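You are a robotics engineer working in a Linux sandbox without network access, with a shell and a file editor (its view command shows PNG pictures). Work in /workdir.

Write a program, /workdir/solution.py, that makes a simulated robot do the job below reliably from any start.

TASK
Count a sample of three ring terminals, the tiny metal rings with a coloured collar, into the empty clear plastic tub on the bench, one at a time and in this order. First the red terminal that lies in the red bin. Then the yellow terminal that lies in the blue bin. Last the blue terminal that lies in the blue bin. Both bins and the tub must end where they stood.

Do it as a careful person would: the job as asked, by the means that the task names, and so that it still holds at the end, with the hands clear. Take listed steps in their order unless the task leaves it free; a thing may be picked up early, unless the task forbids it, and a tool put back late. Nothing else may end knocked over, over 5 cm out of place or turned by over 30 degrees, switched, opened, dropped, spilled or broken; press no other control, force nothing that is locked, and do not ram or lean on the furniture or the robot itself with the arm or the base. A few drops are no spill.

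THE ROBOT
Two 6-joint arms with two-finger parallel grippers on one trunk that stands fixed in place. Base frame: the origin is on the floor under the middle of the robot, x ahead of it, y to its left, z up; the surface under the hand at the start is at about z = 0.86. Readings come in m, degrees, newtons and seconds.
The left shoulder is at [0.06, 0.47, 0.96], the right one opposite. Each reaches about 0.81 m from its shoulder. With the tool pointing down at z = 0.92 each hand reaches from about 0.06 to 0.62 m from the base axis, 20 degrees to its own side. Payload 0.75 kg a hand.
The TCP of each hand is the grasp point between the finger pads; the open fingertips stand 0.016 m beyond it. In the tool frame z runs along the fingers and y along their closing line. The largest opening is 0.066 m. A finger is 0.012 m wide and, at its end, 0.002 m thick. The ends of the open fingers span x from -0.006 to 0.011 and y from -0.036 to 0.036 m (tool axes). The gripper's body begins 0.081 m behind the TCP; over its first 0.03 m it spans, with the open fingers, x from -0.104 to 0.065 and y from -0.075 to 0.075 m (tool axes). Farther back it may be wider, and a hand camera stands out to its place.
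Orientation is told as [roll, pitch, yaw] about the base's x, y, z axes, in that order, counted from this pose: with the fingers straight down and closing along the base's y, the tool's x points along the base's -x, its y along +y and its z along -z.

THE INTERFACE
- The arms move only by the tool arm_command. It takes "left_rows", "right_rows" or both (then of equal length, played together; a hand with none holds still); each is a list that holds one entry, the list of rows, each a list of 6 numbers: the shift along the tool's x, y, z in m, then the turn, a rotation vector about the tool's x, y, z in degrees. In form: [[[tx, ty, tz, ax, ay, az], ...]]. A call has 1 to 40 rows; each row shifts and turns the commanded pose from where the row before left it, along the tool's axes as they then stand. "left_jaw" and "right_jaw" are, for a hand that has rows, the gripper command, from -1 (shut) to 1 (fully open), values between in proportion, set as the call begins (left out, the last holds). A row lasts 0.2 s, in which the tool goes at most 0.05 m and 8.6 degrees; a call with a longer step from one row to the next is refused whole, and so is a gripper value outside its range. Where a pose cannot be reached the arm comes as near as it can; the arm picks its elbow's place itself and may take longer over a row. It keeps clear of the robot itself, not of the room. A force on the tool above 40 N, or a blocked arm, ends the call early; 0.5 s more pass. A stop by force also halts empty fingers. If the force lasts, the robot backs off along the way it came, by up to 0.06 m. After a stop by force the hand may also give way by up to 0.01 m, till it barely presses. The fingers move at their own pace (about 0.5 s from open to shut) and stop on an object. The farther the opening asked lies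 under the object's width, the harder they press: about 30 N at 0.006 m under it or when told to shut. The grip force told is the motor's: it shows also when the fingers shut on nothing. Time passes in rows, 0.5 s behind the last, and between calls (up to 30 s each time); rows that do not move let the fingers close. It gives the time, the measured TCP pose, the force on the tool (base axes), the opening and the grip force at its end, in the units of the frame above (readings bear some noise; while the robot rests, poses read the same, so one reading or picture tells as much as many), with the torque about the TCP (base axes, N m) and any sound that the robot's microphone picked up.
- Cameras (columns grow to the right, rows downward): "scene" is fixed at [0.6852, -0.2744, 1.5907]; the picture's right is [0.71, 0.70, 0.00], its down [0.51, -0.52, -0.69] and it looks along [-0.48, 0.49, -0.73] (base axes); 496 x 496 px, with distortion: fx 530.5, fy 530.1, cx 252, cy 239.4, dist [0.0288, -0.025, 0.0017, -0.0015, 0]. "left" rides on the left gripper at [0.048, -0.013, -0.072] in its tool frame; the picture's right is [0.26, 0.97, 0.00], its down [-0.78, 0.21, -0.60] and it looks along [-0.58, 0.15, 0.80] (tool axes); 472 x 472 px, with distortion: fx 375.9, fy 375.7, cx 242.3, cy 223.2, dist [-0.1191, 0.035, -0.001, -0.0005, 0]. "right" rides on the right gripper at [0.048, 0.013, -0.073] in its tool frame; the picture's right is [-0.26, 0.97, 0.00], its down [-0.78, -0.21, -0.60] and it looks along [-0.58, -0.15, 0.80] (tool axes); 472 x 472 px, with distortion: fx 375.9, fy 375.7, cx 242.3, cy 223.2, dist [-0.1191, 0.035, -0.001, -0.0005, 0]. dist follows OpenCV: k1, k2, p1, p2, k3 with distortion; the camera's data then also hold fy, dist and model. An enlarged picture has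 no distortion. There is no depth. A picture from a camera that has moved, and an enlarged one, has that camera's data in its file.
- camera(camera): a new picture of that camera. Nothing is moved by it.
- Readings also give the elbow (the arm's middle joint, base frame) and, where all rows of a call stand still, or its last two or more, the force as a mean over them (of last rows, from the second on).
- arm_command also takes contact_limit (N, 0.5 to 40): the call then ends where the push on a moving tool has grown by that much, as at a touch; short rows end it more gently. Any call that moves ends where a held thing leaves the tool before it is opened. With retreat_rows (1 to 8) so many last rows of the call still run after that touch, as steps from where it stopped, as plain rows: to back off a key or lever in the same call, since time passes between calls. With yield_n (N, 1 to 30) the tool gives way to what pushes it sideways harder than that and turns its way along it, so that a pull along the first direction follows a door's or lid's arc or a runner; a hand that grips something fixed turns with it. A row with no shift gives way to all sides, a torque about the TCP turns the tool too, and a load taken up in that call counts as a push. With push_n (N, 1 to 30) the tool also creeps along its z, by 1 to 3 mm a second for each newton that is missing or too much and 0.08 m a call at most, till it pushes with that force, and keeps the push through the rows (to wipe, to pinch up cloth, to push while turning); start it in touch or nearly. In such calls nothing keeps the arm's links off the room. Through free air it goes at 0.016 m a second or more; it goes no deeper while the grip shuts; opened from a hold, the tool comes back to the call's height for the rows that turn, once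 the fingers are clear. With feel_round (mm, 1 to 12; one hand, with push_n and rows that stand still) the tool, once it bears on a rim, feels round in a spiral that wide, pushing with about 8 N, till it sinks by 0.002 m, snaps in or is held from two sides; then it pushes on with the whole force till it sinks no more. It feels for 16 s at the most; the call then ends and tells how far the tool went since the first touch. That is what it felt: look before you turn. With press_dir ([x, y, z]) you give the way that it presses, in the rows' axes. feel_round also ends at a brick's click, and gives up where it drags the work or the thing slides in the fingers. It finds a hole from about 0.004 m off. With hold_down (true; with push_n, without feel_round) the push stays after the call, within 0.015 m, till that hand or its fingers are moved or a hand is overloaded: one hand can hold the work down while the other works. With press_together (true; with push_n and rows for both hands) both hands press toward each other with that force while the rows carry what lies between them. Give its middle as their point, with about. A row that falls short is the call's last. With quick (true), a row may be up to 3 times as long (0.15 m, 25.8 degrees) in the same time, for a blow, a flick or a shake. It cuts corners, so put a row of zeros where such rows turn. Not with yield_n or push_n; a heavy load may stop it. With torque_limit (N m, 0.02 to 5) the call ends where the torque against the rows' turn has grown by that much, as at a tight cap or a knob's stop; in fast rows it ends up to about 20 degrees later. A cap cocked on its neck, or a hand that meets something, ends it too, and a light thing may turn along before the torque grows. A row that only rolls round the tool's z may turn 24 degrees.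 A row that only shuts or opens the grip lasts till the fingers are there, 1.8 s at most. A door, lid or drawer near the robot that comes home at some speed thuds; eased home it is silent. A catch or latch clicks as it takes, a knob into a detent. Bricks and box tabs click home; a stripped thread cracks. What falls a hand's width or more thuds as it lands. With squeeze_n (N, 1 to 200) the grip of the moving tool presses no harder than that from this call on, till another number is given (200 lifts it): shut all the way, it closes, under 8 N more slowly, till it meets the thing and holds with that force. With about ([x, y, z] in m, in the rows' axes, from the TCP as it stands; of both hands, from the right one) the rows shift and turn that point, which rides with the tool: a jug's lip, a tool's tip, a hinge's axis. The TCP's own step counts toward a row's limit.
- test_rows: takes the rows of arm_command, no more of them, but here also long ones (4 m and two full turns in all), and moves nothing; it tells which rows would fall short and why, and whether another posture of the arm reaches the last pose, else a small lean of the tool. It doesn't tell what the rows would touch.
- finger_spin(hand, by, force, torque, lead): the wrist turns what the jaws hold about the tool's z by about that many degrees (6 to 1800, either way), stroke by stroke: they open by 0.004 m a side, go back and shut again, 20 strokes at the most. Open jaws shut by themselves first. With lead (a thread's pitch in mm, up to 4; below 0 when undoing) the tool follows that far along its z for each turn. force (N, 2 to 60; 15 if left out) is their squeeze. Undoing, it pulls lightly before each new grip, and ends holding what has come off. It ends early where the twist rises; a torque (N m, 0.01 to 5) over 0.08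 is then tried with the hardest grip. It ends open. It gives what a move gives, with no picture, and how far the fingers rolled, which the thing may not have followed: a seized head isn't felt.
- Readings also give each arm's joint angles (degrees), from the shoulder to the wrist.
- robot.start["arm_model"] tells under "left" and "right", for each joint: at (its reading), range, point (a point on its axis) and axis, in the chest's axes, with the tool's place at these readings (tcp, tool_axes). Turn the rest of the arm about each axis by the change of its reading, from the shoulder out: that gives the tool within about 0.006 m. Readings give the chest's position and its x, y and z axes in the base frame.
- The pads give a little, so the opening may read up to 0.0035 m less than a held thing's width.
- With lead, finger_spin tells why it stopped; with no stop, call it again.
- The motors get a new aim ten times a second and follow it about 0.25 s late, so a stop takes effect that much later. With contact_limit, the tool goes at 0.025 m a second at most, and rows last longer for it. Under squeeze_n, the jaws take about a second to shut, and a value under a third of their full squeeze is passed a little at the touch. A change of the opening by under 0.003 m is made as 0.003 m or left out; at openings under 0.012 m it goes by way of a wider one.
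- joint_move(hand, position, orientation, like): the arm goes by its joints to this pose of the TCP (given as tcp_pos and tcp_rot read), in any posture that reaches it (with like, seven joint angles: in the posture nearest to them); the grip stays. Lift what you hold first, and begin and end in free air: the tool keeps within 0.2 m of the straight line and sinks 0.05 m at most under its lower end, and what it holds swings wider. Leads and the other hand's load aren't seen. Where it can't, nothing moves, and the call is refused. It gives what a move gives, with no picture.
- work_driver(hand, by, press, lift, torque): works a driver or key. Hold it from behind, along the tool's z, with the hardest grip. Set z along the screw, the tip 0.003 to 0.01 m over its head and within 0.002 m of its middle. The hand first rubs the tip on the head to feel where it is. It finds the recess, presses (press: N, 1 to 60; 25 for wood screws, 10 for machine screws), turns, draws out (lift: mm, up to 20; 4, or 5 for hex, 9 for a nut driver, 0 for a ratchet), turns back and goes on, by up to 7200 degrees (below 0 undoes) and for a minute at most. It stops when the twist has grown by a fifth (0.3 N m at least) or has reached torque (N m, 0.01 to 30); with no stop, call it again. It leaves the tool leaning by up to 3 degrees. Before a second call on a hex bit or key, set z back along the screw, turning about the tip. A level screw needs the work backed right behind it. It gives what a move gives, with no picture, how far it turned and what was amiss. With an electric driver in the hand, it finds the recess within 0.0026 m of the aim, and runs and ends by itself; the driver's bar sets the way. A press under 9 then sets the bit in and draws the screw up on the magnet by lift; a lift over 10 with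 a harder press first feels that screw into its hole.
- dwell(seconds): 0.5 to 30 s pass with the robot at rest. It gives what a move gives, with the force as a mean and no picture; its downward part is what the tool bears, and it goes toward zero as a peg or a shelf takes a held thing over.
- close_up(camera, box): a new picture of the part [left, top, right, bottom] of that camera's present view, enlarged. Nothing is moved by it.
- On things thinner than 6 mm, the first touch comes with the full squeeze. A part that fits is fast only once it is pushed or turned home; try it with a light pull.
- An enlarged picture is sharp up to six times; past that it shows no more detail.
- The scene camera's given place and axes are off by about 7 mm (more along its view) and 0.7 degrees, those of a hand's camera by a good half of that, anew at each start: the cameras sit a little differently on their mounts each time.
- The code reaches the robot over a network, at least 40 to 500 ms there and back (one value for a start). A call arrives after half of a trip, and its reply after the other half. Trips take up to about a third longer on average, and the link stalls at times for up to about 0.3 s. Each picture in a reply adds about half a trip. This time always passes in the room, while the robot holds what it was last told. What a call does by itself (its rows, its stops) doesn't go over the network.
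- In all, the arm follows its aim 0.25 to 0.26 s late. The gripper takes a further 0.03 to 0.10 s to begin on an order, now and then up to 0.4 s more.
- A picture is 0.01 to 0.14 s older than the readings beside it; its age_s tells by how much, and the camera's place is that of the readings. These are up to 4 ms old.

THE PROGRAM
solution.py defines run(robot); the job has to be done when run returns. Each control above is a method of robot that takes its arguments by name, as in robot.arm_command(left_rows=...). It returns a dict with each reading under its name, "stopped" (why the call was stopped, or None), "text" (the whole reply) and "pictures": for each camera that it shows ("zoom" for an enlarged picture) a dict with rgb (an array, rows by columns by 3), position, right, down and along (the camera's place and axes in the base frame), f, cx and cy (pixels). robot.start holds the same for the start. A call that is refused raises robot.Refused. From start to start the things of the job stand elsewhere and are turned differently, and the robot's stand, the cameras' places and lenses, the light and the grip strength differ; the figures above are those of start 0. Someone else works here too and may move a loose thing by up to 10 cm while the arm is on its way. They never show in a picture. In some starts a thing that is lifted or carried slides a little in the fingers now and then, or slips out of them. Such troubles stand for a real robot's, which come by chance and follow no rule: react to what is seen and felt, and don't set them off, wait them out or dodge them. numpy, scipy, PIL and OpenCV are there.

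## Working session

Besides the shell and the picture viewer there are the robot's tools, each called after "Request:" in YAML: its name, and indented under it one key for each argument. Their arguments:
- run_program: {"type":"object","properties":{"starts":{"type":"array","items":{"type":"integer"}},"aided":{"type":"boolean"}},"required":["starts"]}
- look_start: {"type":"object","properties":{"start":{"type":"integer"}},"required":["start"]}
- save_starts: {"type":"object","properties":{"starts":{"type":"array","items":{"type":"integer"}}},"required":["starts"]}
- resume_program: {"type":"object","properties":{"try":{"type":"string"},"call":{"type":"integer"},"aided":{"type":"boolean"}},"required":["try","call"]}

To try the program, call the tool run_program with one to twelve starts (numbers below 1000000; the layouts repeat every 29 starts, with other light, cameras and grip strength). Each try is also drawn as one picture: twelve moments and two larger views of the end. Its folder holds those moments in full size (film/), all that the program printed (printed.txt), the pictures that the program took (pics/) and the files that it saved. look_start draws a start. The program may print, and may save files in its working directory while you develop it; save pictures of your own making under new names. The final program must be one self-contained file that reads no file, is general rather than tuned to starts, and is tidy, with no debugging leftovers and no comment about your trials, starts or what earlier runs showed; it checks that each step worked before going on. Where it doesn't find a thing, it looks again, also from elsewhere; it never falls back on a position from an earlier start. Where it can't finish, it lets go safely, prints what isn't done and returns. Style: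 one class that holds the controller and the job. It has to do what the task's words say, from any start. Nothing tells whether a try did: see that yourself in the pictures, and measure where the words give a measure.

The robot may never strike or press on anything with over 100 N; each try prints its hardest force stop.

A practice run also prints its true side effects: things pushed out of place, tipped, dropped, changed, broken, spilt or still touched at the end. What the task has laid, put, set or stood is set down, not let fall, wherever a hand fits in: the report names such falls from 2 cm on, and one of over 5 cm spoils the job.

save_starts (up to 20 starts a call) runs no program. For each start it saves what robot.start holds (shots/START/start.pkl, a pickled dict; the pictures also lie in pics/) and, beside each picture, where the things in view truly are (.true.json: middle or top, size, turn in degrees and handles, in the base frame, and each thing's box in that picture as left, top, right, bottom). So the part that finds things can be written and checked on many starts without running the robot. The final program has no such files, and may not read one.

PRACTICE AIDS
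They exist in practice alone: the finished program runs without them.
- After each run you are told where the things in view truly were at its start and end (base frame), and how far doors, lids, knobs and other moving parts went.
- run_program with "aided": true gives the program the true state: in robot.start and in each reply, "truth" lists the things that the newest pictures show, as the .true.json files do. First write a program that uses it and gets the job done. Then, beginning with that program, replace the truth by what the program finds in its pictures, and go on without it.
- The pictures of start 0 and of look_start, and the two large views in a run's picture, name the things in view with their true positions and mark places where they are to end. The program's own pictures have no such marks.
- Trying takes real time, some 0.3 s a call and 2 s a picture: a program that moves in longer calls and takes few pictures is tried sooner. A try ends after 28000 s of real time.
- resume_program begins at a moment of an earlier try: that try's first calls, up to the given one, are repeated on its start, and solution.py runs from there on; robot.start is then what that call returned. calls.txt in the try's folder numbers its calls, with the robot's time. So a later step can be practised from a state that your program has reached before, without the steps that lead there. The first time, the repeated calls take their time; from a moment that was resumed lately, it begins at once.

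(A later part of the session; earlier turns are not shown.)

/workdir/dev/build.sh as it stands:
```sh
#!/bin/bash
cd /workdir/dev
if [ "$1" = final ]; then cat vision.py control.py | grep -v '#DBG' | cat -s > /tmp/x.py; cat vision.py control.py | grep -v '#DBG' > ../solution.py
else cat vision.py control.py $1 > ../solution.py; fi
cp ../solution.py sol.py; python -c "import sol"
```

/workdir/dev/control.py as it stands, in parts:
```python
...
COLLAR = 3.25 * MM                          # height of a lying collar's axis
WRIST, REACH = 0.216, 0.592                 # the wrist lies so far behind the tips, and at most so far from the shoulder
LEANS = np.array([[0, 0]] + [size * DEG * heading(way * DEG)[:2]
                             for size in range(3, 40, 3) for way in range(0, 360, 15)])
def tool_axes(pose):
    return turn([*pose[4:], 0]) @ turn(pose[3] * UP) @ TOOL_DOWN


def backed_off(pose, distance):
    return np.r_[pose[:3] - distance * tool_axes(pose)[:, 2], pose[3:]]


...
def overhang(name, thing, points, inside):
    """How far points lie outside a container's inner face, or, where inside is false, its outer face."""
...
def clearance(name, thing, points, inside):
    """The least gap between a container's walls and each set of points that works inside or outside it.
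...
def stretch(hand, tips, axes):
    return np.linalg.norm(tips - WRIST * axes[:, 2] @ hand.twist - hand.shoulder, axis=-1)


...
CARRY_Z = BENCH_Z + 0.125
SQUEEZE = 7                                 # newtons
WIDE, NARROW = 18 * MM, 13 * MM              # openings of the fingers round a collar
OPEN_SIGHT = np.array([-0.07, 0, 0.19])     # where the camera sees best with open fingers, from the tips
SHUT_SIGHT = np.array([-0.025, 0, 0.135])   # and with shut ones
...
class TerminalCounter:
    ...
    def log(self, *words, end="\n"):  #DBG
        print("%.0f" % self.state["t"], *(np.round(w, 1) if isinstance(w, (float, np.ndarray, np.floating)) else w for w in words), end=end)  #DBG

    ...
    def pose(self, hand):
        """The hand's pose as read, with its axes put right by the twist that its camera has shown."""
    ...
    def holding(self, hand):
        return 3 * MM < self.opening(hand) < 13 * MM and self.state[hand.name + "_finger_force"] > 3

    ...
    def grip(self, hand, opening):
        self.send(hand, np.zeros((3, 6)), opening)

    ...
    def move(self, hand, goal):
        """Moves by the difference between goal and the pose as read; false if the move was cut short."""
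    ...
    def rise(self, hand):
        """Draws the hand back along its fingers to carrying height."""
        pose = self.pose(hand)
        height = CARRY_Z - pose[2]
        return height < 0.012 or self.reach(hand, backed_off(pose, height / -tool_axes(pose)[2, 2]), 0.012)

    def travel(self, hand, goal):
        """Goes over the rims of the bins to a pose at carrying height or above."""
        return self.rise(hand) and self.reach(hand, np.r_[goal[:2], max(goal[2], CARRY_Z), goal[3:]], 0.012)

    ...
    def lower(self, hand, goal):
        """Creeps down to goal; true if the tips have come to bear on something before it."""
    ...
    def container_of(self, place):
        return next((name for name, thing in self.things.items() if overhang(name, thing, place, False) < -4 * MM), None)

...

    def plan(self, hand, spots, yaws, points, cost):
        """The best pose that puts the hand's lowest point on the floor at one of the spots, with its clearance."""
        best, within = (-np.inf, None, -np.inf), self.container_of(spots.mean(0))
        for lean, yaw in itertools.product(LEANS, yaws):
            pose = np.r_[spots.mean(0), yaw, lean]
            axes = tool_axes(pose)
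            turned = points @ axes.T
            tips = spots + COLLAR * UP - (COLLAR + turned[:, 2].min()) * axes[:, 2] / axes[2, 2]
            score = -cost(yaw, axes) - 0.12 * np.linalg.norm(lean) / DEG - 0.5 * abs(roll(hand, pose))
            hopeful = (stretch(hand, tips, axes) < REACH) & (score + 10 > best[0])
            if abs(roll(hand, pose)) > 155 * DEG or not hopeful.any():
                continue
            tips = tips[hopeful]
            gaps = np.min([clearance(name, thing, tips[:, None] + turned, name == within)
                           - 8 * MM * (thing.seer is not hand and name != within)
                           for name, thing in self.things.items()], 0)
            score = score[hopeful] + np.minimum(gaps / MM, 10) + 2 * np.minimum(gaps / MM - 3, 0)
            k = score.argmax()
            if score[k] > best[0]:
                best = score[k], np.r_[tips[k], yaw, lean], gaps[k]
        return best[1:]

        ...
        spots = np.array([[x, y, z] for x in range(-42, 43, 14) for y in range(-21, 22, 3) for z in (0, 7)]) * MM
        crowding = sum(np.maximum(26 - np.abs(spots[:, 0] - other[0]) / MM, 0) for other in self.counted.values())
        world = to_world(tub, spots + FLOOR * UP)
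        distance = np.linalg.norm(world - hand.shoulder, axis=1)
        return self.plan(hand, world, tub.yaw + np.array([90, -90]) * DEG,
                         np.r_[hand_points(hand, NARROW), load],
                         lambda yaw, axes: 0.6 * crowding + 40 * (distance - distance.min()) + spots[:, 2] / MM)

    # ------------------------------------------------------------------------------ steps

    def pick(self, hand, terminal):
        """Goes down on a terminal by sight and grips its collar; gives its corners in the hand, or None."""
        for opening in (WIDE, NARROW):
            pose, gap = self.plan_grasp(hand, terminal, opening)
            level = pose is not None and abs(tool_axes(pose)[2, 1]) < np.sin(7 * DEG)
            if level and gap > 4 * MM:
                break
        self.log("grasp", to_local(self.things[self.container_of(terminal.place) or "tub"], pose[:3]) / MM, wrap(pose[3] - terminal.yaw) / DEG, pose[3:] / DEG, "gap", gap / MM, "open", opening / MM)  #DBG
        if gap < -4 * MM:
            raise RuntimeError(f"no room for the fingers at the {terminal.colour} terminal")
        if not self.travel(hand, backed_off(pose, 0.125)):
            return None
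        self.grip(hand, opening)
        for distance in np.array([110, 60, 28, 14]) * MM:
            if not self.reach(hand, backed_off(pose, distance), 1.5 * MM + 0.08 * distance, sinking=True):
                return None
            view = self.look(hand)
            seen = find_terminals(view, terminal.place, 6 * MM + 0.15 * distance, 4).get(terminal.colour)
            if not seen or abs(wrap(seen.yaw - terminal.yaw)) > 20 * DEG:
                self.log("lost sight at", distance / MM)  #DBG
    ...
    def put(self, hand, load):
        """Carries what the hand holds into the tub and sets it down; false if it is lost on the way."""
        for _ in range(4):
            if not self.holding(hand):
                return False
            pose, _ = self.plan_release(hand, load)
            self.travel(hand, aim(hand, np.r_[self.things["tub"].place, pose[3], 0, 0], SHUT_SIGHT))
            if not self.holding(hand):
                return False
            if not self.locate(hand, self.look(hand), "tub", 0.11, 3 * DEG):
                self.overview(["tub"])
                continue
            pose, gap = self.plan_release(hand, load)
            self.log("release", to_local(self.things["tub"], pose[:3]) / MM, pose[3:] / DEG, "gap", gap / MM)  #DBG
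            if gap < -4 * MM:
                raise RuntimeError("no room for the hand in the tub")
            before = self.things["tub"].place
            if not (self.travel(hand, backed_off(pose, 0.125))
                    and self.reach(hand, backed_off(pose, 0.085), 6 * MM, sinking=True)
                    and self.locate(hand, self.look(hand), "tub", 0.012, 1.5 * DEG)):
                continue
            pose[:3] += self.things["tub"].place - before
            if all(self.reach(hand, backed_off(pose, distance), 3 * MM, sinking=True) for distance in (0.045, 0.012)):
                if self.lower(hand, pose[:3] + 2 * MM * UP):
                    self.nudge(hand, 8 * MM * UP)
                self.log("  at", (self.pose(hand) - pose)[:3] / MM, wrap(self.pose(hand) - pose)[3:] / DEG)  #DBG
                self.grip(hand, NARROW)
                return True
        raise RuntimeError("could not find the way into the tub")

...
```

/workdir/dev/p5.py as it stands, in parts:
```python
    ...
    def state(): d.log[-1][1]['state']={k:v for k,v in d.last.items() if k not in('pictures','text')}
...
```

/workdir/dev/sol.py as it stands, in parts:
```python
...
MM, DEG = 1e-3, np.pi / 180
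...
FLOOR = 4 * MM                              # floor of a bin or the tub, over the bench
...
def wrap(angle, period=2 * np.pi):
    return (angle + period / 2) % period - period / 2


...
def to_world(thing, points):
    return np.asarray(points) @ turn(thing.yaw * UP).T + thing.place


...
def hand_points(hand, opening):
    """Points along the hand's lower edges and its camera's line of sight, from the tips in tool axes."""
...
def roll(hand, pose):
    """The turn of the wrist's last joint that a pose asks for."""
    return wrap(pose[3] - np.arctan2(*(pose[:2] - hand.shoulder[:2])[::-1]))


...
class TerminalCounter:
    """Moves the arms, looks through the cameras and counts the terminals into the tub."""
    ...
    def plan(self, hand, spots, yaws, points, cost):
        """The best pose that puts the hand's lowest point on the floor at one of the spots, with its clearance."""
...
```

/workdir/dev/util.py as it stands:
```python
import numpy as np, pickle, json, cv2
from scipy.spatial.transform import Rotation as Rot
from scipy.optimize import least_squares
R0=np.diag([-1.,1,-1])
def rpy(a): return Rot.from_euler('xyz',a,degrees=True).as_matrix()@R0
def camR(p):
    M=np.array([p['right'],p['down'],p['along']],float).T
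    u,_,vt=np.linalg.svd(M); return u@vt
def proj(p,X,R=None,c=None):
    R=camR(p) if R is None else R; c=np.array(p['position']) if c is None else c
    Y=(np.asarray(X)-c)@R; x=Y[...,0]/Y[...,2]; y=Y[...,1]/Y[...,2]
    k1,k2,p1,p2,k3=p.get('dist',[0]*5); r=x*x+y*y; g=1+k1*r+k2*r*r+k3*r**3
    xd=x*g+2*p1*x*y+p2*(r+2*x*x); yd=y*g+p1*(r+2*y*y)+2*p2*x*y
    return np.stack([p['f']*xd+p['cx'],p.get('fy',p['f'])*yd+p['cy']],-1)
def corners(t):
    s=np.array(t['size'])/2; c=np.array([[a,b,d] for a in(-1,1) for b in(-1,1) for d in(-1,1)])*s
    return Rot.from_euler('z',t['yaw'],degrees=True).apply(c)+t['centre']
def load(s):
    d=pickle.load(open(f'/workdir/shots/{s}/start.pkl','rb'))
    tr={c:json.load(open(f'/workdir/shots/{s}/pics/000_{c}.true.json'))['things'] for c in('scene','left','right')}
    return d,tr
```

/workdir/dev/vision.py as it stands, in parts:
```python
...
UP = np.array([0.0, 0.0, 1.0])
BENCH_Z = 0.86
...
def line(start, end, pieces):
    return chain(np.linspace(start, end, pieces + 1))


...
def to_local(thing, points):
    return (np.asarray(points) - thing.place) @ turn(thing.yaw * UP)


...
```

```bash
cd /workdir; cat runs/011_start0/printed.txt | cut -c1-260; ls runs/011_start0 runs/011_start0/film; wc -l runs/011_start0/calls.txt; head -5 runs/011_start0/calls.txt | cut -c1-300
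```

```text
8 scene red bin [389.  319.4 860. ] -0.0 58
8 scene blue bin [ 388.7 -117.8  860. ] -0.3 53
8 scene tub [321.4 107.8 860. ] 173.1 28
13 mount left [ 6.7  2.6 -4.2] 61.7
13 locate red bin l [377.  333.4 862.6] moved [-12.   14.    2.6] drift -1.0 twist [-4.8  0.5  1. ] q 76 54
13 locate red bin l [376.8 332.3 862.4] moved [-0.3 -1.1 -0.2] drift 0.0 twist [-5.3  0.6  1. ] q 76 55
13 scan red [370. 332. 866.] 5 q68
13 grasp [-3.9 -0.6  4. ] 0.0 [4.7 0.  0. ] gap 12.5 open 18.0
23   h 114.4 shift [-2.9 -2.6  0. ] -5.0 q 68 48
25   h 61.1 shift [-1.5 -1.2  0. ] -1.1 q 66 48
27   h 28.6 shift [-0.4 -1.4 -0.4] -0.2 q 71 43
29   h 12.6 shift [-0.4 -0.5 -1.6] -0.6 q 68 48
(8.6 0.0 7)(6.3 0.0 7)(5.6 1.3 9)(5.4 3.1 14)37   at [-1.7  0.5 -0.6] [0.3 0.  0.3]40   grip 6.4
48 locate tub l [313.2 111.9 855.3] moved [-8.1  4.1 -4.7] drift 0.4 twist [-4.2  5.2  0.8] q 52 72
48 locate tub l [312.8 111.8 855.3] moved [-0.5 -0.1  0.1] drift 0.1 twist [-4.2  5.4  0.7] q 53 72
48 release [28.  -3.   4.1] [263.1   0.    0. ] gap 10.2
55 locate tub l [316.4 112.  856.4] moved [3.7 0.2 1.1] drift -5.9 twist [-5.8  4.8  6.5] q 43 47
(7.2 0.0 6)(5.8 0.6 7)(2.9 0.0 6)(1.1 0.2 8)(0.9 1.1 11)(0.9 2.0 12)68   at [0.3 0.7 3. ] [-0.1  0.3 -0.1]
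76 locate tub l [312.6 112.4 855.4] moved [-3.8  0.5 -1. ] drift 6.3 twist [-4.4  4.7  0.3] q 48 83
76 scan red [289. 121. 859.] -101 q68
87 mount right [-0.8  3.9 -3.1] 53.9
87 locate blue bin r [ 366.6 -125.3  859.8] moved [-22.1  -7.5  -0.2] drift 2.2 twist [ 1.3  3.4 -2.2] q 74 47
87 locate blue bin r [ 368.7 -125.   860. ] moved [2.1 0.3 0.2] drift -0.1 twist [ 1.4  2.8 -2. ] q 77 39
87 scan yellow [ 360. -146.  864.] -1 q68 blue [ 361. -107.  864.] 2 q66
87 grasp [ -6.2 -21.1   4. ] 0.0 [-1.  0.  0.] gap 12.5 open 18.0
96   h 113.7 shift [1.6 1.4 0. ] 0.6 q 71 48
99   h 59.9 shift [1.3 1.5 0. ] 0.1 q 71 43
101   h 28.1 shift [ 0.4  1.  -0.1] 0.4 q 67 32
103   h 13.1 shift [0.4 0.2 0.2] 0.1 q 65 47
(9.6 0.3 6)(7.2 0.0 7)(6.2 1.0 12)(6.1 2.9 17)110   at [-0.2  0.4  0.2] [-0.2  0.1 -0.2]113   grip 6.4
121 locate tub r [301.7 109.1 859.2] moved [-11.   -3.3   3.8] drift -3.1 twist [3.9 2.5 1.1] q 49 67
121 release [-13.7  -8.8   8. ] [ 83.1  12.  -20.8] gap 1.7
127 locate tub r [304.2 110.1 856.9] moved [ 2.5  1.  -2.4] drift 0.9 twist [2.1 3.2 0.2] q 43 45
(4.8 2.0 2)(4.8 4.0 3)(4.2 5.4 2)(3.9 7.1 3)(3.5 8.7 7)(3.4 10.7 12)140   at [-0.2  2.4  5.6] [ 0.   0.7 -0.6]
149 locate tub r [292.4 104.1 860.3] moved [-11.8  -6.    3.5] drift -1.3 twist [3.2 2.5 1.5] q 42 77
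149 scan red [271. 116. 864.] -99 q73 yellow [309. 114. 864.] 81 q55
155 locate blue bin r [ 370.5 -123.6  860.9] moved [1.8 1.4 0.9] drift 3.0 twist [ 1.8  2.1 -1.5] q 73 50
155 scan blue [ 363. -105.  865.] 2 q61
155 grasp [-5.1 18.2  4. ] 0.0 [2.2 0.  0. ] gap 12.5 open 18.0
166   h 113.2 shift [-0.8  2.1  0. ] -1.9 q 74 48
168   h 61.7 shift [0.5 1.1 0. ] -0.3 q 71 45
170   h 27.1 shift [ 0.2  0.6 -0.1] 0.1 q 69 48
172   h 13.0 shift [-0.1  0.5  0.5] 0.3 q 71 48
(9.8 0.2 6)(9.0 1.4 6)(7.3 1.7 6)(5.5 1.9 7)(4.8 3.2 9)181   at [-2.  -3.  -1.3] [-0.1 -0.2  0.3]184   grip 6.4
192 locate tub r [293.8 104.  859.3] moved [ 1.5 -0.  -1. ] drift -2.0 twist [3.9 2.7 0.5] q 50 69
192 release [-41.7  -8.8   8. ] [ 83.1  12.  -20.8] gap 1.7
196 locate tub r [295.7 104.  858. ] moved [ 1.9 -0.1 -1.3] drift 0.3 twist [2.5 3.3 0.2] q 57 32
(2.5 2.0 -0)(2.4 3.9 1)(2.6 6.1 4)(2.4 7.9 8)(2.0 9.6 13)208   at [-1.2  1.6  4. ] [-0.1  0.5 -0.6]
217 locate tub r [283.8 100.5 861.4] moved [-11.9  -3.5   3.4] drift -2.7 twist [3.4 2.8 2.9] q 43 75
217 scan red [263. 112. 865.] -99 q72 blue [327. 108. 865.] 84 q63 yellow [301. 111. 865.] 82 q53
The red, the yellow and the blue terminal are in the tub.
runs/011_start0:
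calls.txt
dump.pkl
film
film.png
pics
printed.txt
solution.py

runs/011_start0/film:
00_0s.png
01_17s.png
02_34s.png
03_47s.png
04_64s.png
05_83s.png
06_103s.png
07_122s.png
08_144s.png
09_164s.png
10_195s.png
11_224s.png
140 runs/011_start0/calls.txt
1 3.5 s arm_command
2 8.4 s arm_command
3 8.8 s camera
4 12.7 s arm_command
5 13.1 s camera
```

```bash
cd /workdir/dev; cat t_plan2.py; cat t_plan.py
```

```text
import sol
from sol import *
from util import load
np.set_printoptions(precision=0,suppress=True,linewidth=200)
for reach in(0.582,0.592):
  sol.REACH=reach
  for s in (0,15,16,14,13):
    d,tr=load(s); T=sum(tr.values(),[])
    c=TerminalCounter(SimpleNamespace(start=d))
    for n,k,o in(('tub','tub',0),('red bin','REJ',90),('blue bin','COUNT',90)):
        t=[t for t in T if k in t['name']][0]; c.things[n]=SimpleNamespace(place=np.r_[t['centre'][:2],.86],yaw=(t['yaw']+o)*DEG)
    tub=c.things['tub']; h=c.hands[1]; o=''
    spots=np.array([[x,y,FLOOR] for x in(-12,0,12) for y in np.arange(-24,25,2)])*[MM,MM,1]
    for nm,ld,yaws in(('fwd',1,[90,-90]),('rev',-1,[90,-90]),('along',1,[0,180]),('any',1,np.arange(0,360,15))):
        load_=np.array([[8,-3,.7],[8,3,.7],[-23,-5,.7],[-23,5,.7]])*MM*[ld,1,1]+[ld*0.003,0,0]
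        p,g=c.plan(h,to_world(tub,spots),tub.yaw+np.array(yaws)*DEG,np.r_[hand_points(h,0.0125),load_],lambda *a:0); l=to_local(tub,p[:3])
        o+=f" | {nm} {l[:2]*1e3} y{wrap(p[3]-tub.yaw)/DEG:.0f} roll{roll(h,p)/DEG:.0f} lean{np.linalg.norm(p[4:])/DEG:.0f} gap{g*1e3:.0f}"
    print(s,o)
from sol import *
from util import load
import time
np.set_printoptions(precision=0,suppress=True,linewidth=200)
for s in range(20):
    d,tr=load(s); T=sum(tr.values(),[])
    c=TerminalCounter(SimpleNamespace(start=d))
    for n,k,o in(('tub','tub',0),('red bin','REJ',90),('blue bin','COUNT',90)):
        t=[t for t in T if k in t['name']][0]; c.things[n]=SimpleNamespace(place=np.r_[t['centre'][:2],.86],yaw=(t['yaw']+o)*DEG)
    load_=np.array([[8,-3,.7],[8,3,.7],[-23,-5,.7],[-23,5,.7]])*MM; o=''; t0=time.time()
    for col,h in(('r',0),('y',1),('b',1)):
        p,g=c.plan_release(c.hands[h],load_); l=to_local(c.things['tub'],p[:3]); c.counted[col]=l
        o+=f" | {l[:2]*1e3} roll{roll(c.hands[h],p)/DEG:.0f} lean{p[4:]/DEG} gap{g*1e3:.0f}"
    print(s,o,'%.1f'%(time.time()-t0))
```

```bash
cd /workdir/dev; python dv.py 011_start0:121,127,149,192,196,217; cat ../runs/011_start0/calls.txt | sed -n 68,92p; ls ../runs/011_start0/pics | head -50
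```

```text
68 110.3 s arm_command
69 113.0 s arm_command
70 115.3 s arm_command
71 116.4 s arm_command
72 120.2 s arm_command
73 121.3 s arm_command
74 121.8 s camera
75 124.2 s arm_command
76 125.5 s arm_command
77 126.6 s arm_command
78 127.1 s camera
79 128.7 s arm_command
80 129.9 s arm_command
81 131.2 s arm_command
82 132.3 s arm_command
83 133.4 s arm_command
84 134.6 s arm_command
85 135.7 s arm_command
86 136.8 s arm_command
87 137.9 s arm_command
88 139.0 s arm_command
89 140.2 s arm_command
90 141.9 s arm_command
91 144.0 s arm_command
92 145.4 s arm_command
000_left.json
000_left.png
000_right.json
000_right.png
000_scene.json
000_scene.png
004_scene.json
004_scene.png
006_left.json
006_left.png
012_left.json
012_left.png
014_left.json
014_left.png
016_left.json
016_left.png
019_left.json
019_left.png
034_left.json
034_left.png
041_left.json
041_left.png
061_left.json
061_left.png
065_right.json
065_right.png
071_right.json
071_right.png
073_right.json
073_right.png
075_right.json
075_right.png
078_right.json
078_right.png
092_right.json
092_right.png
097_right.json
097_right.png
117_right.json
117_right.png
120_right.json
120_right.png
126_right.json
126_right.png
128_right.json
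128_right.png
130_right.json
130_right.png
132_right.json
132_right.png
```

View /workdir/m.png

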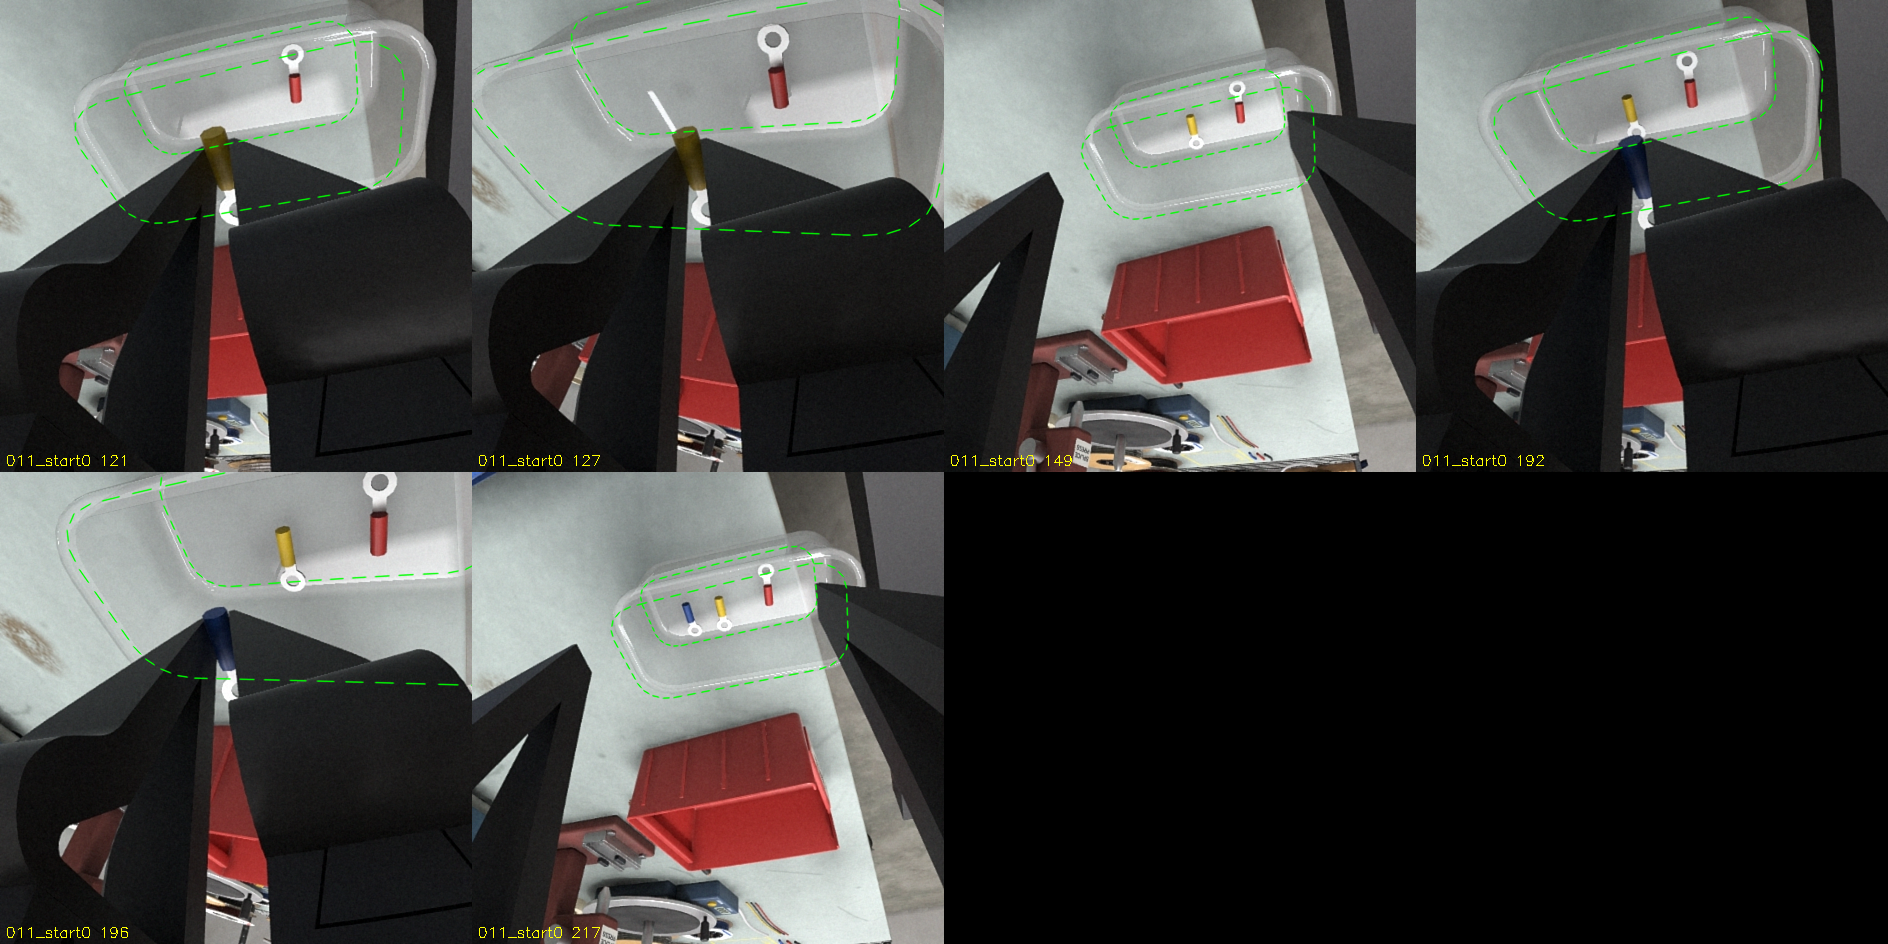

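```bash
cd /workdir/dev; python t_plan2.py | tail -5; cat > p8.py <<'E'


class Probe(TerminalCounter):
    watch = False
    def send(self, hand, rows, opening=None):
        r = super().send(hand, rows, opening)
        if self.watch and self.pose(hand)[2] < 0.99:
            T = self.robot.camera(camera=hand.name)["truth"]
            T = sum(T.values(), []) if isinstance(T, dict) else T
            t = [t for t in T if "tub" in t["name"]]
            if t:
                c = np.array(t[0]["centre"]) * 1e3
                self.c0 = getattr(self, "c0", c)
                print("\n  tip", np.round(to_local(self.things["tub"], self.pose(hand)[:3]) * 1e3), "F", np.round(self.state[hand.name + "_force"]), "tub", np.round(c - self.c0, 1), end="")
        return r
    def put(self, hand, load):
        self.watch = True
        r = super().put(hand, load)
        self.rise(hand)
        raise RuntimeError("probe")
    def count(self, colour, home):
        if colour == "red":
            self.counted[colour] = np.array([0.028, 0, 0])
        else:
            super().count(colour, home)


def run(robot):
    Probe(robot).run()
E
./build.sh p8.py
```

```text
Traceback (most recent call last):
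  File "/workdir/dev/t_plan2.py", line 16, in <module>
    p,g=c.plan(h,to_world(tub,spots),tub.yaw+np.array(yaws)*DEG,np.r_[hand_points(h,0.0125),load_],lambda *a:0); l=to_local(tub,p[:3])
        ~~~~~~^^^^^^^^^^^^^^^^^^^^^^^^^^^^^^^^^^^^^^^^^^^^^^^^^^^^^^^^^^^^^^^^^^^^^^^^^^^^^^^^^^^^^^^^^^^^^^^^^
  File "/workdir/dev/sol.py", line 709, in plan
    - 8 * MM * (thing.seer is not hand and name != within)
                ^^^^^^^^^^
AttributeError: 'types.SimpleNamespace' object has no attribute 'seer'
```

Request:
run_program:
  starts: [0]
  aided: true

```text
start 0: the program ran to its end; ended at 89 s after 62 calls; force stops 0; side effects: none; picture: runs/012_start0/film.png
truly, at the start (base frame, m): ring terminal middle [0.37, 0.32, 0.867], turned -90.0 degrees; weighing tub middle [0.303, 0.108, 0.89], turned -7.0 degrees; ring terminal middle [0.37, -0.14, 0.867], turned -90.0 degrees; ring terminal middle [0.37, -0.1, 0.867], turned -90.0 degrees; blue COUNT bin middle [0.37, -0.12, 0.905], turned -90.0 degrees; red REJECTS bin middle [0.37, 0.32, 0.905], turned -90.0 degrees; sleeved busbar middle [0.535, -0.135, 0.869], turned -92.0 degrees; press lever middle [0.618, 0.394, 1.14], turned to -0.0 degrees (shut 0.0, open 70.0); sleeved busbar middle [0.587, -0.135, 0.869], turned -92.0 degrees; test splice middle [0.527, 0.4, 0.868], turned -89.0 degrees; sleeved busbar middle [0.639, -0.135, 0.869], turned -87.0 degrees; sponge middle [0.56, -0.31, 0.876]
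truly, at the end (base frame, m): ring terminal middle [0.37, 0.32, 0.867], turned -90.0 degrees; weighing tub middle [0.302, 0.105, 0.89], turned -7.0 degrees; ring terminal middle [0.304, 0.121, 0.867], turned -9.0 degrees; ring terminal middle [0.37, -0.1, 0.867], turned -90.0 degrees; red REJECTS bin middle [0.37, 0.32, 0.905], turned -90.0 degrees; test splice middle [0.527, 0.55, 0.868], turned -94.0 degrees; test splice middle [0.527, 0.4, 0.868], turned -89.0 degrees; digital scale tare button middle [0.564, -0.555, 0.879], slid to -0.0 (shut 0.0, open 0.002); press lever middle [0.618, 0.394, 1.14], turned to -0.0 degrees (shut 0.0, open 70.0); rubber stamp middle [0.57, -0.67, 0.899], turned -85.0 degrees
truly, parts that move: press lever turns from 0 (shut) to 70 (open) degrees: -0 at the start, -0 to -0 on the way, -0 at the end; oven temperature dial turns from 0 (shut) to 240 (open) degrees: 0 at the start, 0 to 0 on the way, 0 at the end; oven switch turns from -25 (shut) to 25 (open) degrees: -25 at the start, -25 to -25 on the way, -25 at the end; printer switch turns from -25 (shut) to 25 (open) degrees: -25 at the start, -25 to -25 on the way, -25 at the end; counter reset button slides from 0 (shut) to 3 (open) mm: -0 at the start, -0 to -0 on the way, -0 at the end; digital scale tare button slides from 0 (shut) to 2 (open) mm: -0 at the start, -0 to -0 on the way, -0 at the end
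8 scene red bin [389.  319.4 860. ] -0.0 58
8 scene blue bin [ 388.7 -117.8  860. ] -0.3 53
8 scene tub [321.4 107.8 860. ] 173.1 28
14 mount right [-0.6  3.6 -2.9] 55.0
14 locate blue bin r [ 366.4 -126.   859.8] moved [-22.3  -8.2  -0.2] drift 2.2 twist [ 1.2  3.4 -2.2] q 74 46
14 locate blue bin r [ 368.5 -125.5  859.7] moved [ 2.1  0.5 -0.1] drift -0.2 twist [ 1.5  2.9 -2. ] q 77 38
14 scan yellow [ 360. -147.  864.] -1 q68 blue [ 360. -107.  864.] -0 q61
14 grasp [ -6.3 -21.1   4. ] 0.0 [-1.  0.  0.] gap 12.5 open 18.0
24   h 112.3 shift [1.9 1.7 0. ] 0.4 q 70 48
26   h 63.8 shift [1. 1. 0.] 0.5 q 72 48
28   h 29.1 shift [0.6 1.3 0.6] -0.1 q 68 43
30   h 12.1 shift [ 0.6  0.1 -0.4] 0.3 q 66 48
(7.8 0.4 7)(6.7 1.3 6)(6.3 2.9 10)(6.3 4.9 12)38   at [-0.6 -0.4  0.3] [-0.2 -0.3  0.1]40   grip 6.1

  tip [-74. 244. 104.] F [-1. -1. -9.] tub [0. 0. 0.]
  tip [-74. 243. 126.] F [-1. -1. -8.] tub [0. 0. 0.]
  tip [  9.  50. 129.] F [-10. -21.  -7.] tub [0. 0. 0.]50 locate tub r [304.1 107.7 859.1] moved [-17.3  -0.1  -0.9] drift -2.9 twist [3.7 2.6 1. ] q 50 67
50 release [ 0.  -9.  14.3] [83.1 17.4 -4.7] gap 5.7

  tip [ 5. 17. 93.] F [-13. -31. -10.] tub [0. 0. 0.]54 locate tub r [303.2 107.5 857.3] moved [-0.9 -0.1 -1.8] drift 0.5 twist [3.4 3.6 0.5] q 52 44

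  tip [ 2.  2. 64.] F [3. 7. 6.] tub [0. 0. 0.]
  tip [ 2.  4. 52.] F [ 5. 11.  6.] tub [0. 0. 0.]
  tip [ 3. -4. 26.] F [ -5. -13.   1.] tub [0. 0. 0.]
  tip [ 2. -7. 23.] F [-14. -34.  -4.] tub [0. 0. 0.](6.9 0.0 -4)
  tip [ 1. -8. 22.] F [-14. -34.  -5.] tub [0. 0. 0.](6.1 1.2 -5)
  tip [-1. -9. 23.] F [1. 4. 5.] tub [0. 0. 0.](6.2 3.3 5)
  tip [-1. -9. 22.] F [0. 1. 5.] tub [0. 0. 0.](5.7 4.8 5)
  tip [ -1. -10.  21.] F [2. 7. 8.] tub [0. 0. 0.](5.1 6.2 8)
  tip [-1. -9. 18.] F [ 3. 10.  7.] tub [0. 0. 0.](1.6 4.7 7)
  tip [-1. -9. 16.] F [ 3. 10.  6.] tub [0. 0. 0.](-0.5 4.2 6)74   at [1.2 0.2 1.5] [ 0.1  0.1 -0.2]

  tip [-1. -8. 12.] F [ -6. -13.  -0.] tub [0. 0. 0.]
  tip [  6.  29. 100.] F [-2. -2. -9.] tub [-1. -3.  0.]
  tip [  5.  28. 130.] F [ 8. 23.  2.] tub [-1. -3.  0.]Not done: probe. Terminals not in the tub: yellow, blue.
```

```bash
cd /workdir/dev; cat > t_plan2.py <<'E'
import sol
from sol import *
from util import load
np.set_printoptions(precision=0,suppress=True,linewidth=200)
for s in range(20):
    d,tr=load(s); T=sum(tr.values(),[])
    t=[t for t in T if 'tub' in t['name']][0]; b=[t for t in T if 'COUNT' in t['name']][0]
    print(s,np.array(t['centre'][:2])*1e3,t['yaw'],np.array(b['centre'][:2])*1e3,'dR %.0f dL %.0f'%(1e3*np.hypot(t['centre'][0]-.06,t['centre'][1]+.47),1e3*np.hypot(t['centre'][0]-.06,t['centre'][1]-.47)))
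for reach,z in((0.58,7),(0.58,14),(0.59,14)):
  sol.REACH=reach; print(reach,z)
  for s in (0,15,16,14,13):
    d,tr=load(s); T=sum(tr.values(),[])
    c=TerminalCounter(SimpleNamespace(start=d))
    for n,k,o in(('tub','tub',0),('red bin','REJ',90),('blue bin','COUNT',90)):
        t=[t for t in T if k in t['name']][0]; c.things[n]=SimpleNamespace(place=np.r_[t['centre'][:2],.86],yaw=(t['yaw']+o)*DEG,seer=None)
    tub=c.things['tub']; h=c.hands[1]; o=''
    spots=np.array([[x,y,FLOOR+z*MM] for x in(-12,0,12) for y in np.arange(-24,25,2)])*[MM,MM,1]
    for nm,ld,yaws in(('fwd',1,[90,-90]),('rev',-1,[90,-90]),('along',1,[0,180]),('any',1,np.arange(0,360,15))):
        load_=np.array([[8,-3,.7],[8,3,.7],[-23,-5,.7],[-23,5,.7]])*MM*[ld,1,1]+[ld*0.003,0,0]
        p,g=c.plan(h,to_world(tub,spots),tub.yaw+np.array(yaws)*DEG,np.r_[hand_points(h,0.0125),load_],lambda *a:np.zeros(len(spots))); l=to_local(tub,p[:3])
        o+=f" | {nm} {l[:2]*1e3} y{wrap(p[3]-tub.yaw)/DEG:.0f} roll{roll(h,p)/DEG:.0f} lean{np.linalg.norm(p[4:])/DEG:.0f} gap{g*1e3:.0f}"
    print(s,o)
E
python t_plan2.py
```

```text
0 [303. 108.] -7.0 [ 370. -120.] dR 627 dL 436
1 [287. -13.] 13.0 [ 320. -170.] dR 510 dL 534
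2 [331.   0.] -90.0 [ 370. -170.] dR 543 dL 543
3 [279.  16.] -103.0 [ 320. -220.] dR 533 dL 504
4 [319.  40.] -98.0 [ 370. -220.] dR 572 dL 502
5 [259.  47.] -19.0 [ 320. -220.] dR 554 dL 467
6 [397.  39.] 18.0 [ 420. -220.] dR 610 dL 547
7 [322.  -8.] -12.0 [ 370. -170.] dR 531 dL 545
8 [293.  43.] 75.0 [ 370. -220.] dR 563 dL 486
9 [281.  14.] 97.0 [ 320. -170.] dR 532 dL 507
10 [307.   7.] 102.0 [ 370. -170.] dR 537 dL 525
11 [327.  33.] -152.0 [ 370. -220.] dR 569 dL 512
12 [356.  57.] -144.0 [ 420. -120.] dR 604 dL 508
13 [306.  85.] -52.0 [ 370. -120.] dR 607 dL 457
14 [315.  42.] -23.0 [ 370. -120.] dR 572 dL 498
15 [280. 148.] -168.0 [ 320. -120.] dR 656 dL 390
16 [372.  68.] 174.0 [ 420. -170.] dR 622 dL 509
17 [348. -11.] -86.0 [ 370. -220.] dR 542 dL 561
18 [360.  28.] -107.0 [ 420. -170.] dR 581 dL 534
19 [333.  36.] -128.0 [ 370. -170.] dR 575 dL 513
0.58 7
0  | fwd [-12.   8.] y90 roll15 lean18 gap7 | rev [-13.  13.] y90 roll14 lean21 gap11 | along [-12.  19.] y-180 roll104 lean21 gap6 | any [-12.   8.] y90 roll15 lean18 gap7
15  | fwd [  2. -17.] y90 roll-149 lean30 gap7 | rev [ 14. -18.] y-90 roll30 lean27 gap6 | along [ 13. -17.] y-180 roll-60 lean30 gap5 | any [  2. -17.] y90 roll-149 lean30 gap7
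16  | fwd [12. -6.] y-90 roll23 lean18 gap8 | rev [ 1. -9.] y-90 roll24 lean18 gap11 | along [ 13. -13.] y0 roll113 lean18 gap7 | any [12. -4.] y-105 roll8 lean18 gap8
14  | fwd [-12.   0.] y90 roll2 lean3 gap12 | rev [-12.   0.] y90 roll2 lean3 gap12 | along [-0.  2.] y0 roll-87 lean3 gap9 | any [-12.   0.] y90 roll2 lean3 gap12
13  | fwd [12.  2.] y90 roll-27 lean12 gap10 | rev [12.  4.] y90 roll-27 lean12 gap12 | along [12. 10.] y0 roll-117 lean12 gap9 | any [12.  2.] y90 roll-27 lean12 gap10
0.58 14
0  | fwd [-12.   8.] y90 roll15 lean18 gap8 | rev [-13.  11.] y90 roll14 lean21 gap12 | along [-12.  17.] y-180 roll104 lean21 gap9 | any [-1.  6.] y75 roll1 lean24 gap9
15  | fwd [ 14. -16.] y90 roll-150 lean27 gap9 | rev [ 14. -14.] y-90 roll30 lean27 gap10 | along [  2. -19.] y0 roll121 lean30 gap7 | any [ 14. -16.] y90 roll-150 lean27 gap9
16  | fwd [12. -4.] y-90 roll23 lean18 gap10 | rev [12. -3.] y-90 roll23 lean15 gap10 | along [ 12. -16.] y-180 roll-67 lean18 gap9 | any [12. -4.] y-105 roll8 lean18 gap11
14  | fwd [-12.  -8.] y90 roll2 lean0 gap12 | rev [-12.  -2.] y90 roll2 lean3 gap12 | along [-12.   2.] y0 roll-88 lean3 gap10 | any [-12.  -8.] y90 roll2 lean0 gap12
13  | fwd [-0. -2.] y90 roll-28 lean12 gap10 | rev [12. -0.] y90 roll-27 lean12 gap12 | along [12. 14.] y-180 roll64 lean15 gap11 | any [12.  0.] y105 roll-12 lean12 gap10
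0.59 14
0  | fwd [-12.   6.] y90 roll15 lean15 gap9 | rev [-12.   2.] y90 roll15 lean15 gap10 | along [ 0. 16.] y0 roll-75 lean18 gap9 | any [-12.   2.] y75 roll-0 lean18 gap10
15  | fwd [ 13. -14.] y90 roll-150 lean24 gap10 | rev [ 13. -12.] y-90 roll30 lean24 gap11 | along [ 12. -16.] y-180 roll-60 lean24 gap7 | any [ 1. -5.] y-105 roll16 lean27 gap10
16  | fwd [12. -0.] y-90 roll23 lean12 gap10 | rev [12.  0.] y-90 roll23 lean12 gap10 | along [ 12. -10.] y-180 roll-67 lean15 gap10 | any [12. -0.] y-90 roll23 lean12 gap10
14  | fwd [-12.  -8.] y90 roll2 lean0 gap12 | rev [-12.  -2.] y90 roll2 lean0 gap12 | along [-12.  -0.] y0 roll-88 lean0 gap11 | any [-12.  -8.] y90 roll2 lean0 gap12
13  | fwd [12. -6.] y90 roll-27 lean6 gap10 | rev [-0. -4.] y90 roll-28 lean9 gap10 | along [12. 12.] y-180 roll63 lean12 gap10 | any [12. -6.] y90 roll-27 lean6 gap10
```

```bash
cd /workdir/dev; cp control.py control_v1.py; python - <<'E'
s=open('control.py').read()
def rep(a,b,n=1):
    global s
    assert s.count(a)==n,(a,s.count(a))
    s=s.replace(a,b)
rep("0.216, 0.592 ","0.216, 0.58  ")
rep("""WIDE, NARROW = 18 * MM, 13 * MM              # openings of the fingers round a collar
""","""PLAY = 7 * MM                               # by which the fingers open to let go

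# Ways to grip a collar: the hand's turn from the terminal's heading, the opening, the places
# for the tips in the terminal's frame (the best first), and what speaks against each way.
ACROSS = np.array([[2.5, 0, 0], [5, 0, 0], [0, 0, 0], [-3, 0, 0]]) * MM
ALONG = np.array([[0, 0, 0], [0, 2, 0], [0, -2, 0]]) * MM
GRIPS = ((0, 18 * MM, ACROSS, 0), (0, 13 * MM, ACROSS, 4), (90 * DEG, 28 * MM, ALONG, 0), (90 * DEG, 23 * MM, ALONG, 4))
""")
rep("""3 * MM < self.opening(hand) < 13 * MM and self.state[hand.name + "_finger_force"] > 3""",
    """3 * MM < self.opening(hand) < 20 * MM and self.state[hand.name + "_finger_force"] > SQUEEZE / 2""")
rep('''        """Draws the hand back along its fingers to carrying height."""
        pose = self.pose(hand)
        height = CARRY_Z - pose[2]
''','''        """Draws the hand back along its fingers to carrying height, at first in short steps that keep the line."""
        pose = self.pose(hand)
        for _ in range(8):
            if self.pose(hand)[2] < BENCH_Z + 0.03:
                self.move(hand, backed_off(pose, self.pose(hand)[2] - pose[2] + 8 * MM))
                print(np.round((self.pose(hand) - backed_off(pose, self.pose(hand)[2] - pose[2]))[:2] / MM), round((self.pose(hand)[2] - pose[2]) / MM), end=" ")  #DBG
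        height = CARRY_Z - pose[2]
''')
rep("if overhang(name, thing, place, False) < -4 * MM), None)","if overhang(name, thing, place, True) < MM), None)")
a=s.index("    def plan(self"); b=s.index("    # ------------------------------------------------------------------------------ steps")
s=s[:a]+'''    def plan(self, hand, spots, yaws, opening, load, cost):
        """The best pose that puts the lowest point of the hand and its load at one of the spots."""
        best = SimpleNamespace(score=-np.inf, gap=-np.inf)
        points, within = np.r_[hand_points(hand, opening), load], self.container_of(spots.mean(0))
        for lean, yaw in itertools.product(LEANS, yaws):
            pose = np.r_[spots.mean(0), yaw, lean]
            axes = tool_axes(pose)
            turned = points @ axes.T
            tips = spots + COLLAR * UP - (COLLAR + turned[:, 2].min()) * axes[:, 2] / axes[2, 2]
            score = -cost(yaw, axes) - 0.12 * np.linalg.norm(lean) / DEG - 0.5 * abs(roll(hand, pose))
            hopeful = (stretch(hand, tips, axes) < REACH) & (score + 10 > best.score)
            if abs(roll(hand, pose)) > 155 * DEG or not hopeful.any():
                continue
            tips = tips[hopeful]
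            gaps = np.min([clearance(name, thing, tips[:, None] + turned, name == within)
                           - 8 * MM * (thing.seer is not hand and name != within)
                           for name, thing in self.things.items()], 0)
            score = score[hopeful] + np.minimum(gaps / MM, 10) + 2 * np.minimum(gaps / MM - 4, 0)
            k = score.argmax()
            if score[k] > best.score:
                best = SimpleNamespace(score=score[k], gap=gaps[k], pose=np.r_[tips[k], yaw, lean], opening=opening)
        return best

    def plan_grasp(self, hand, terminal):
        """How to grip a collar: square to it, with both tips as low as the walls allow."""
        plans = []
        for square, opening, spots, drawback in GRIPS:
            def cost(yaw, axes):
                return (drawback + 0.5 * np.linalg.norm(spots - spots[0], axis=1) / MM
                        + 0.2 * abs(wrap(yaw - terminal.yaw - square, np.pi)) / DEG
                        + 100 * axes[2, 1] ** 2 + 10 * abs(axes[2, 1]))

            yaws = terminal.yaw + square + np.add.outer([0, 180], [0, -10, 10, -20, 20]).ravel() * DEG
            plans.append(self.plan(hand, to_world(terminal, spots), yaws, opening, np.empty((0, 3)), cost))
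        return max(plans, key=lambda plan: plan.score)

    def plan_release(self, hand, load):
        """Where to set the load down: low in the tub, clear of its walls and of what lies in it already."""
        tub = self.things["tub"]
        spots = np.array(list(itertools.product(range(-42, 43, 14), range(-21, 22, 3), (2, 7, 12)))) * MM
        crowding = sum(np.maximum(26 - np.abs(spots[:, 0] - other[0]) / MM, 0) for other in self.counted.values())
        world = to_world(tub, spots + FLOOR * UP)
        distance = np.linalg.norm(world - hand.shoulder, axis=1)
        cost = 0.3 * crowding + 40 * (distance - distance.min()) + 0.25 * spots[:, 2] / MM
        return self.plan(hand, world, tub.yaw + np.array([90, -90]) * DEG, self.opening(hand) + PLAY, load,
                         lambda yaw, axes: cost)

'''+s[b:]
a=s.index("        for opening in (WIDE, NARROW):"); b=s.index("        if not self.travel(hand, backed_off(pose, 0.125)):\n            return None")
s=s[:a]+'''        plan = self.plan_grasp(hand, terminal)
        if plan.gap < -4 * MM:
            raise RuntimeError(f"no room for the fingers at the {terminal.colour} terminal")
        pose, opening = plan.pose, plan.opening
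        level = abs(tool_axes(pose)[2, 1]) < np.sin(7 * DEG)
        self.log("grasp", to_local(self.things[self.container_of(terminal.place) or "tub"], pose[:3]) / MM, wrap(pose[3] - terminal.yaw) / DEG, pose[3:] / DEG, "gap", plan.gap / MM, "open", opening / MM)  #DBG
'''+s[b:]
rep("            pose, _ = self.plan_release(hand, load)\n","            pose = self.plan_release(hand, load).pose\n")
rep("            pose, gap = self.plan_release(hand, load)\n","            plan = self.plan_release(hand, load)\n            pose, gap = plan.pose, plan.gap\n")
rep("self.lower(hand, pose[:3] + 2 * MM * UP)","self.lower(hand, pose[:3])")
rep("self.grip(hand, NARROW)","self.grip(hand, plan.opening)")
open('control.py','w').write(s)
E
cat > p9.py <<'E'


GRIPS = GRIPS[2:]
E
./build.sh p9.py
```

```text
(no output)
```

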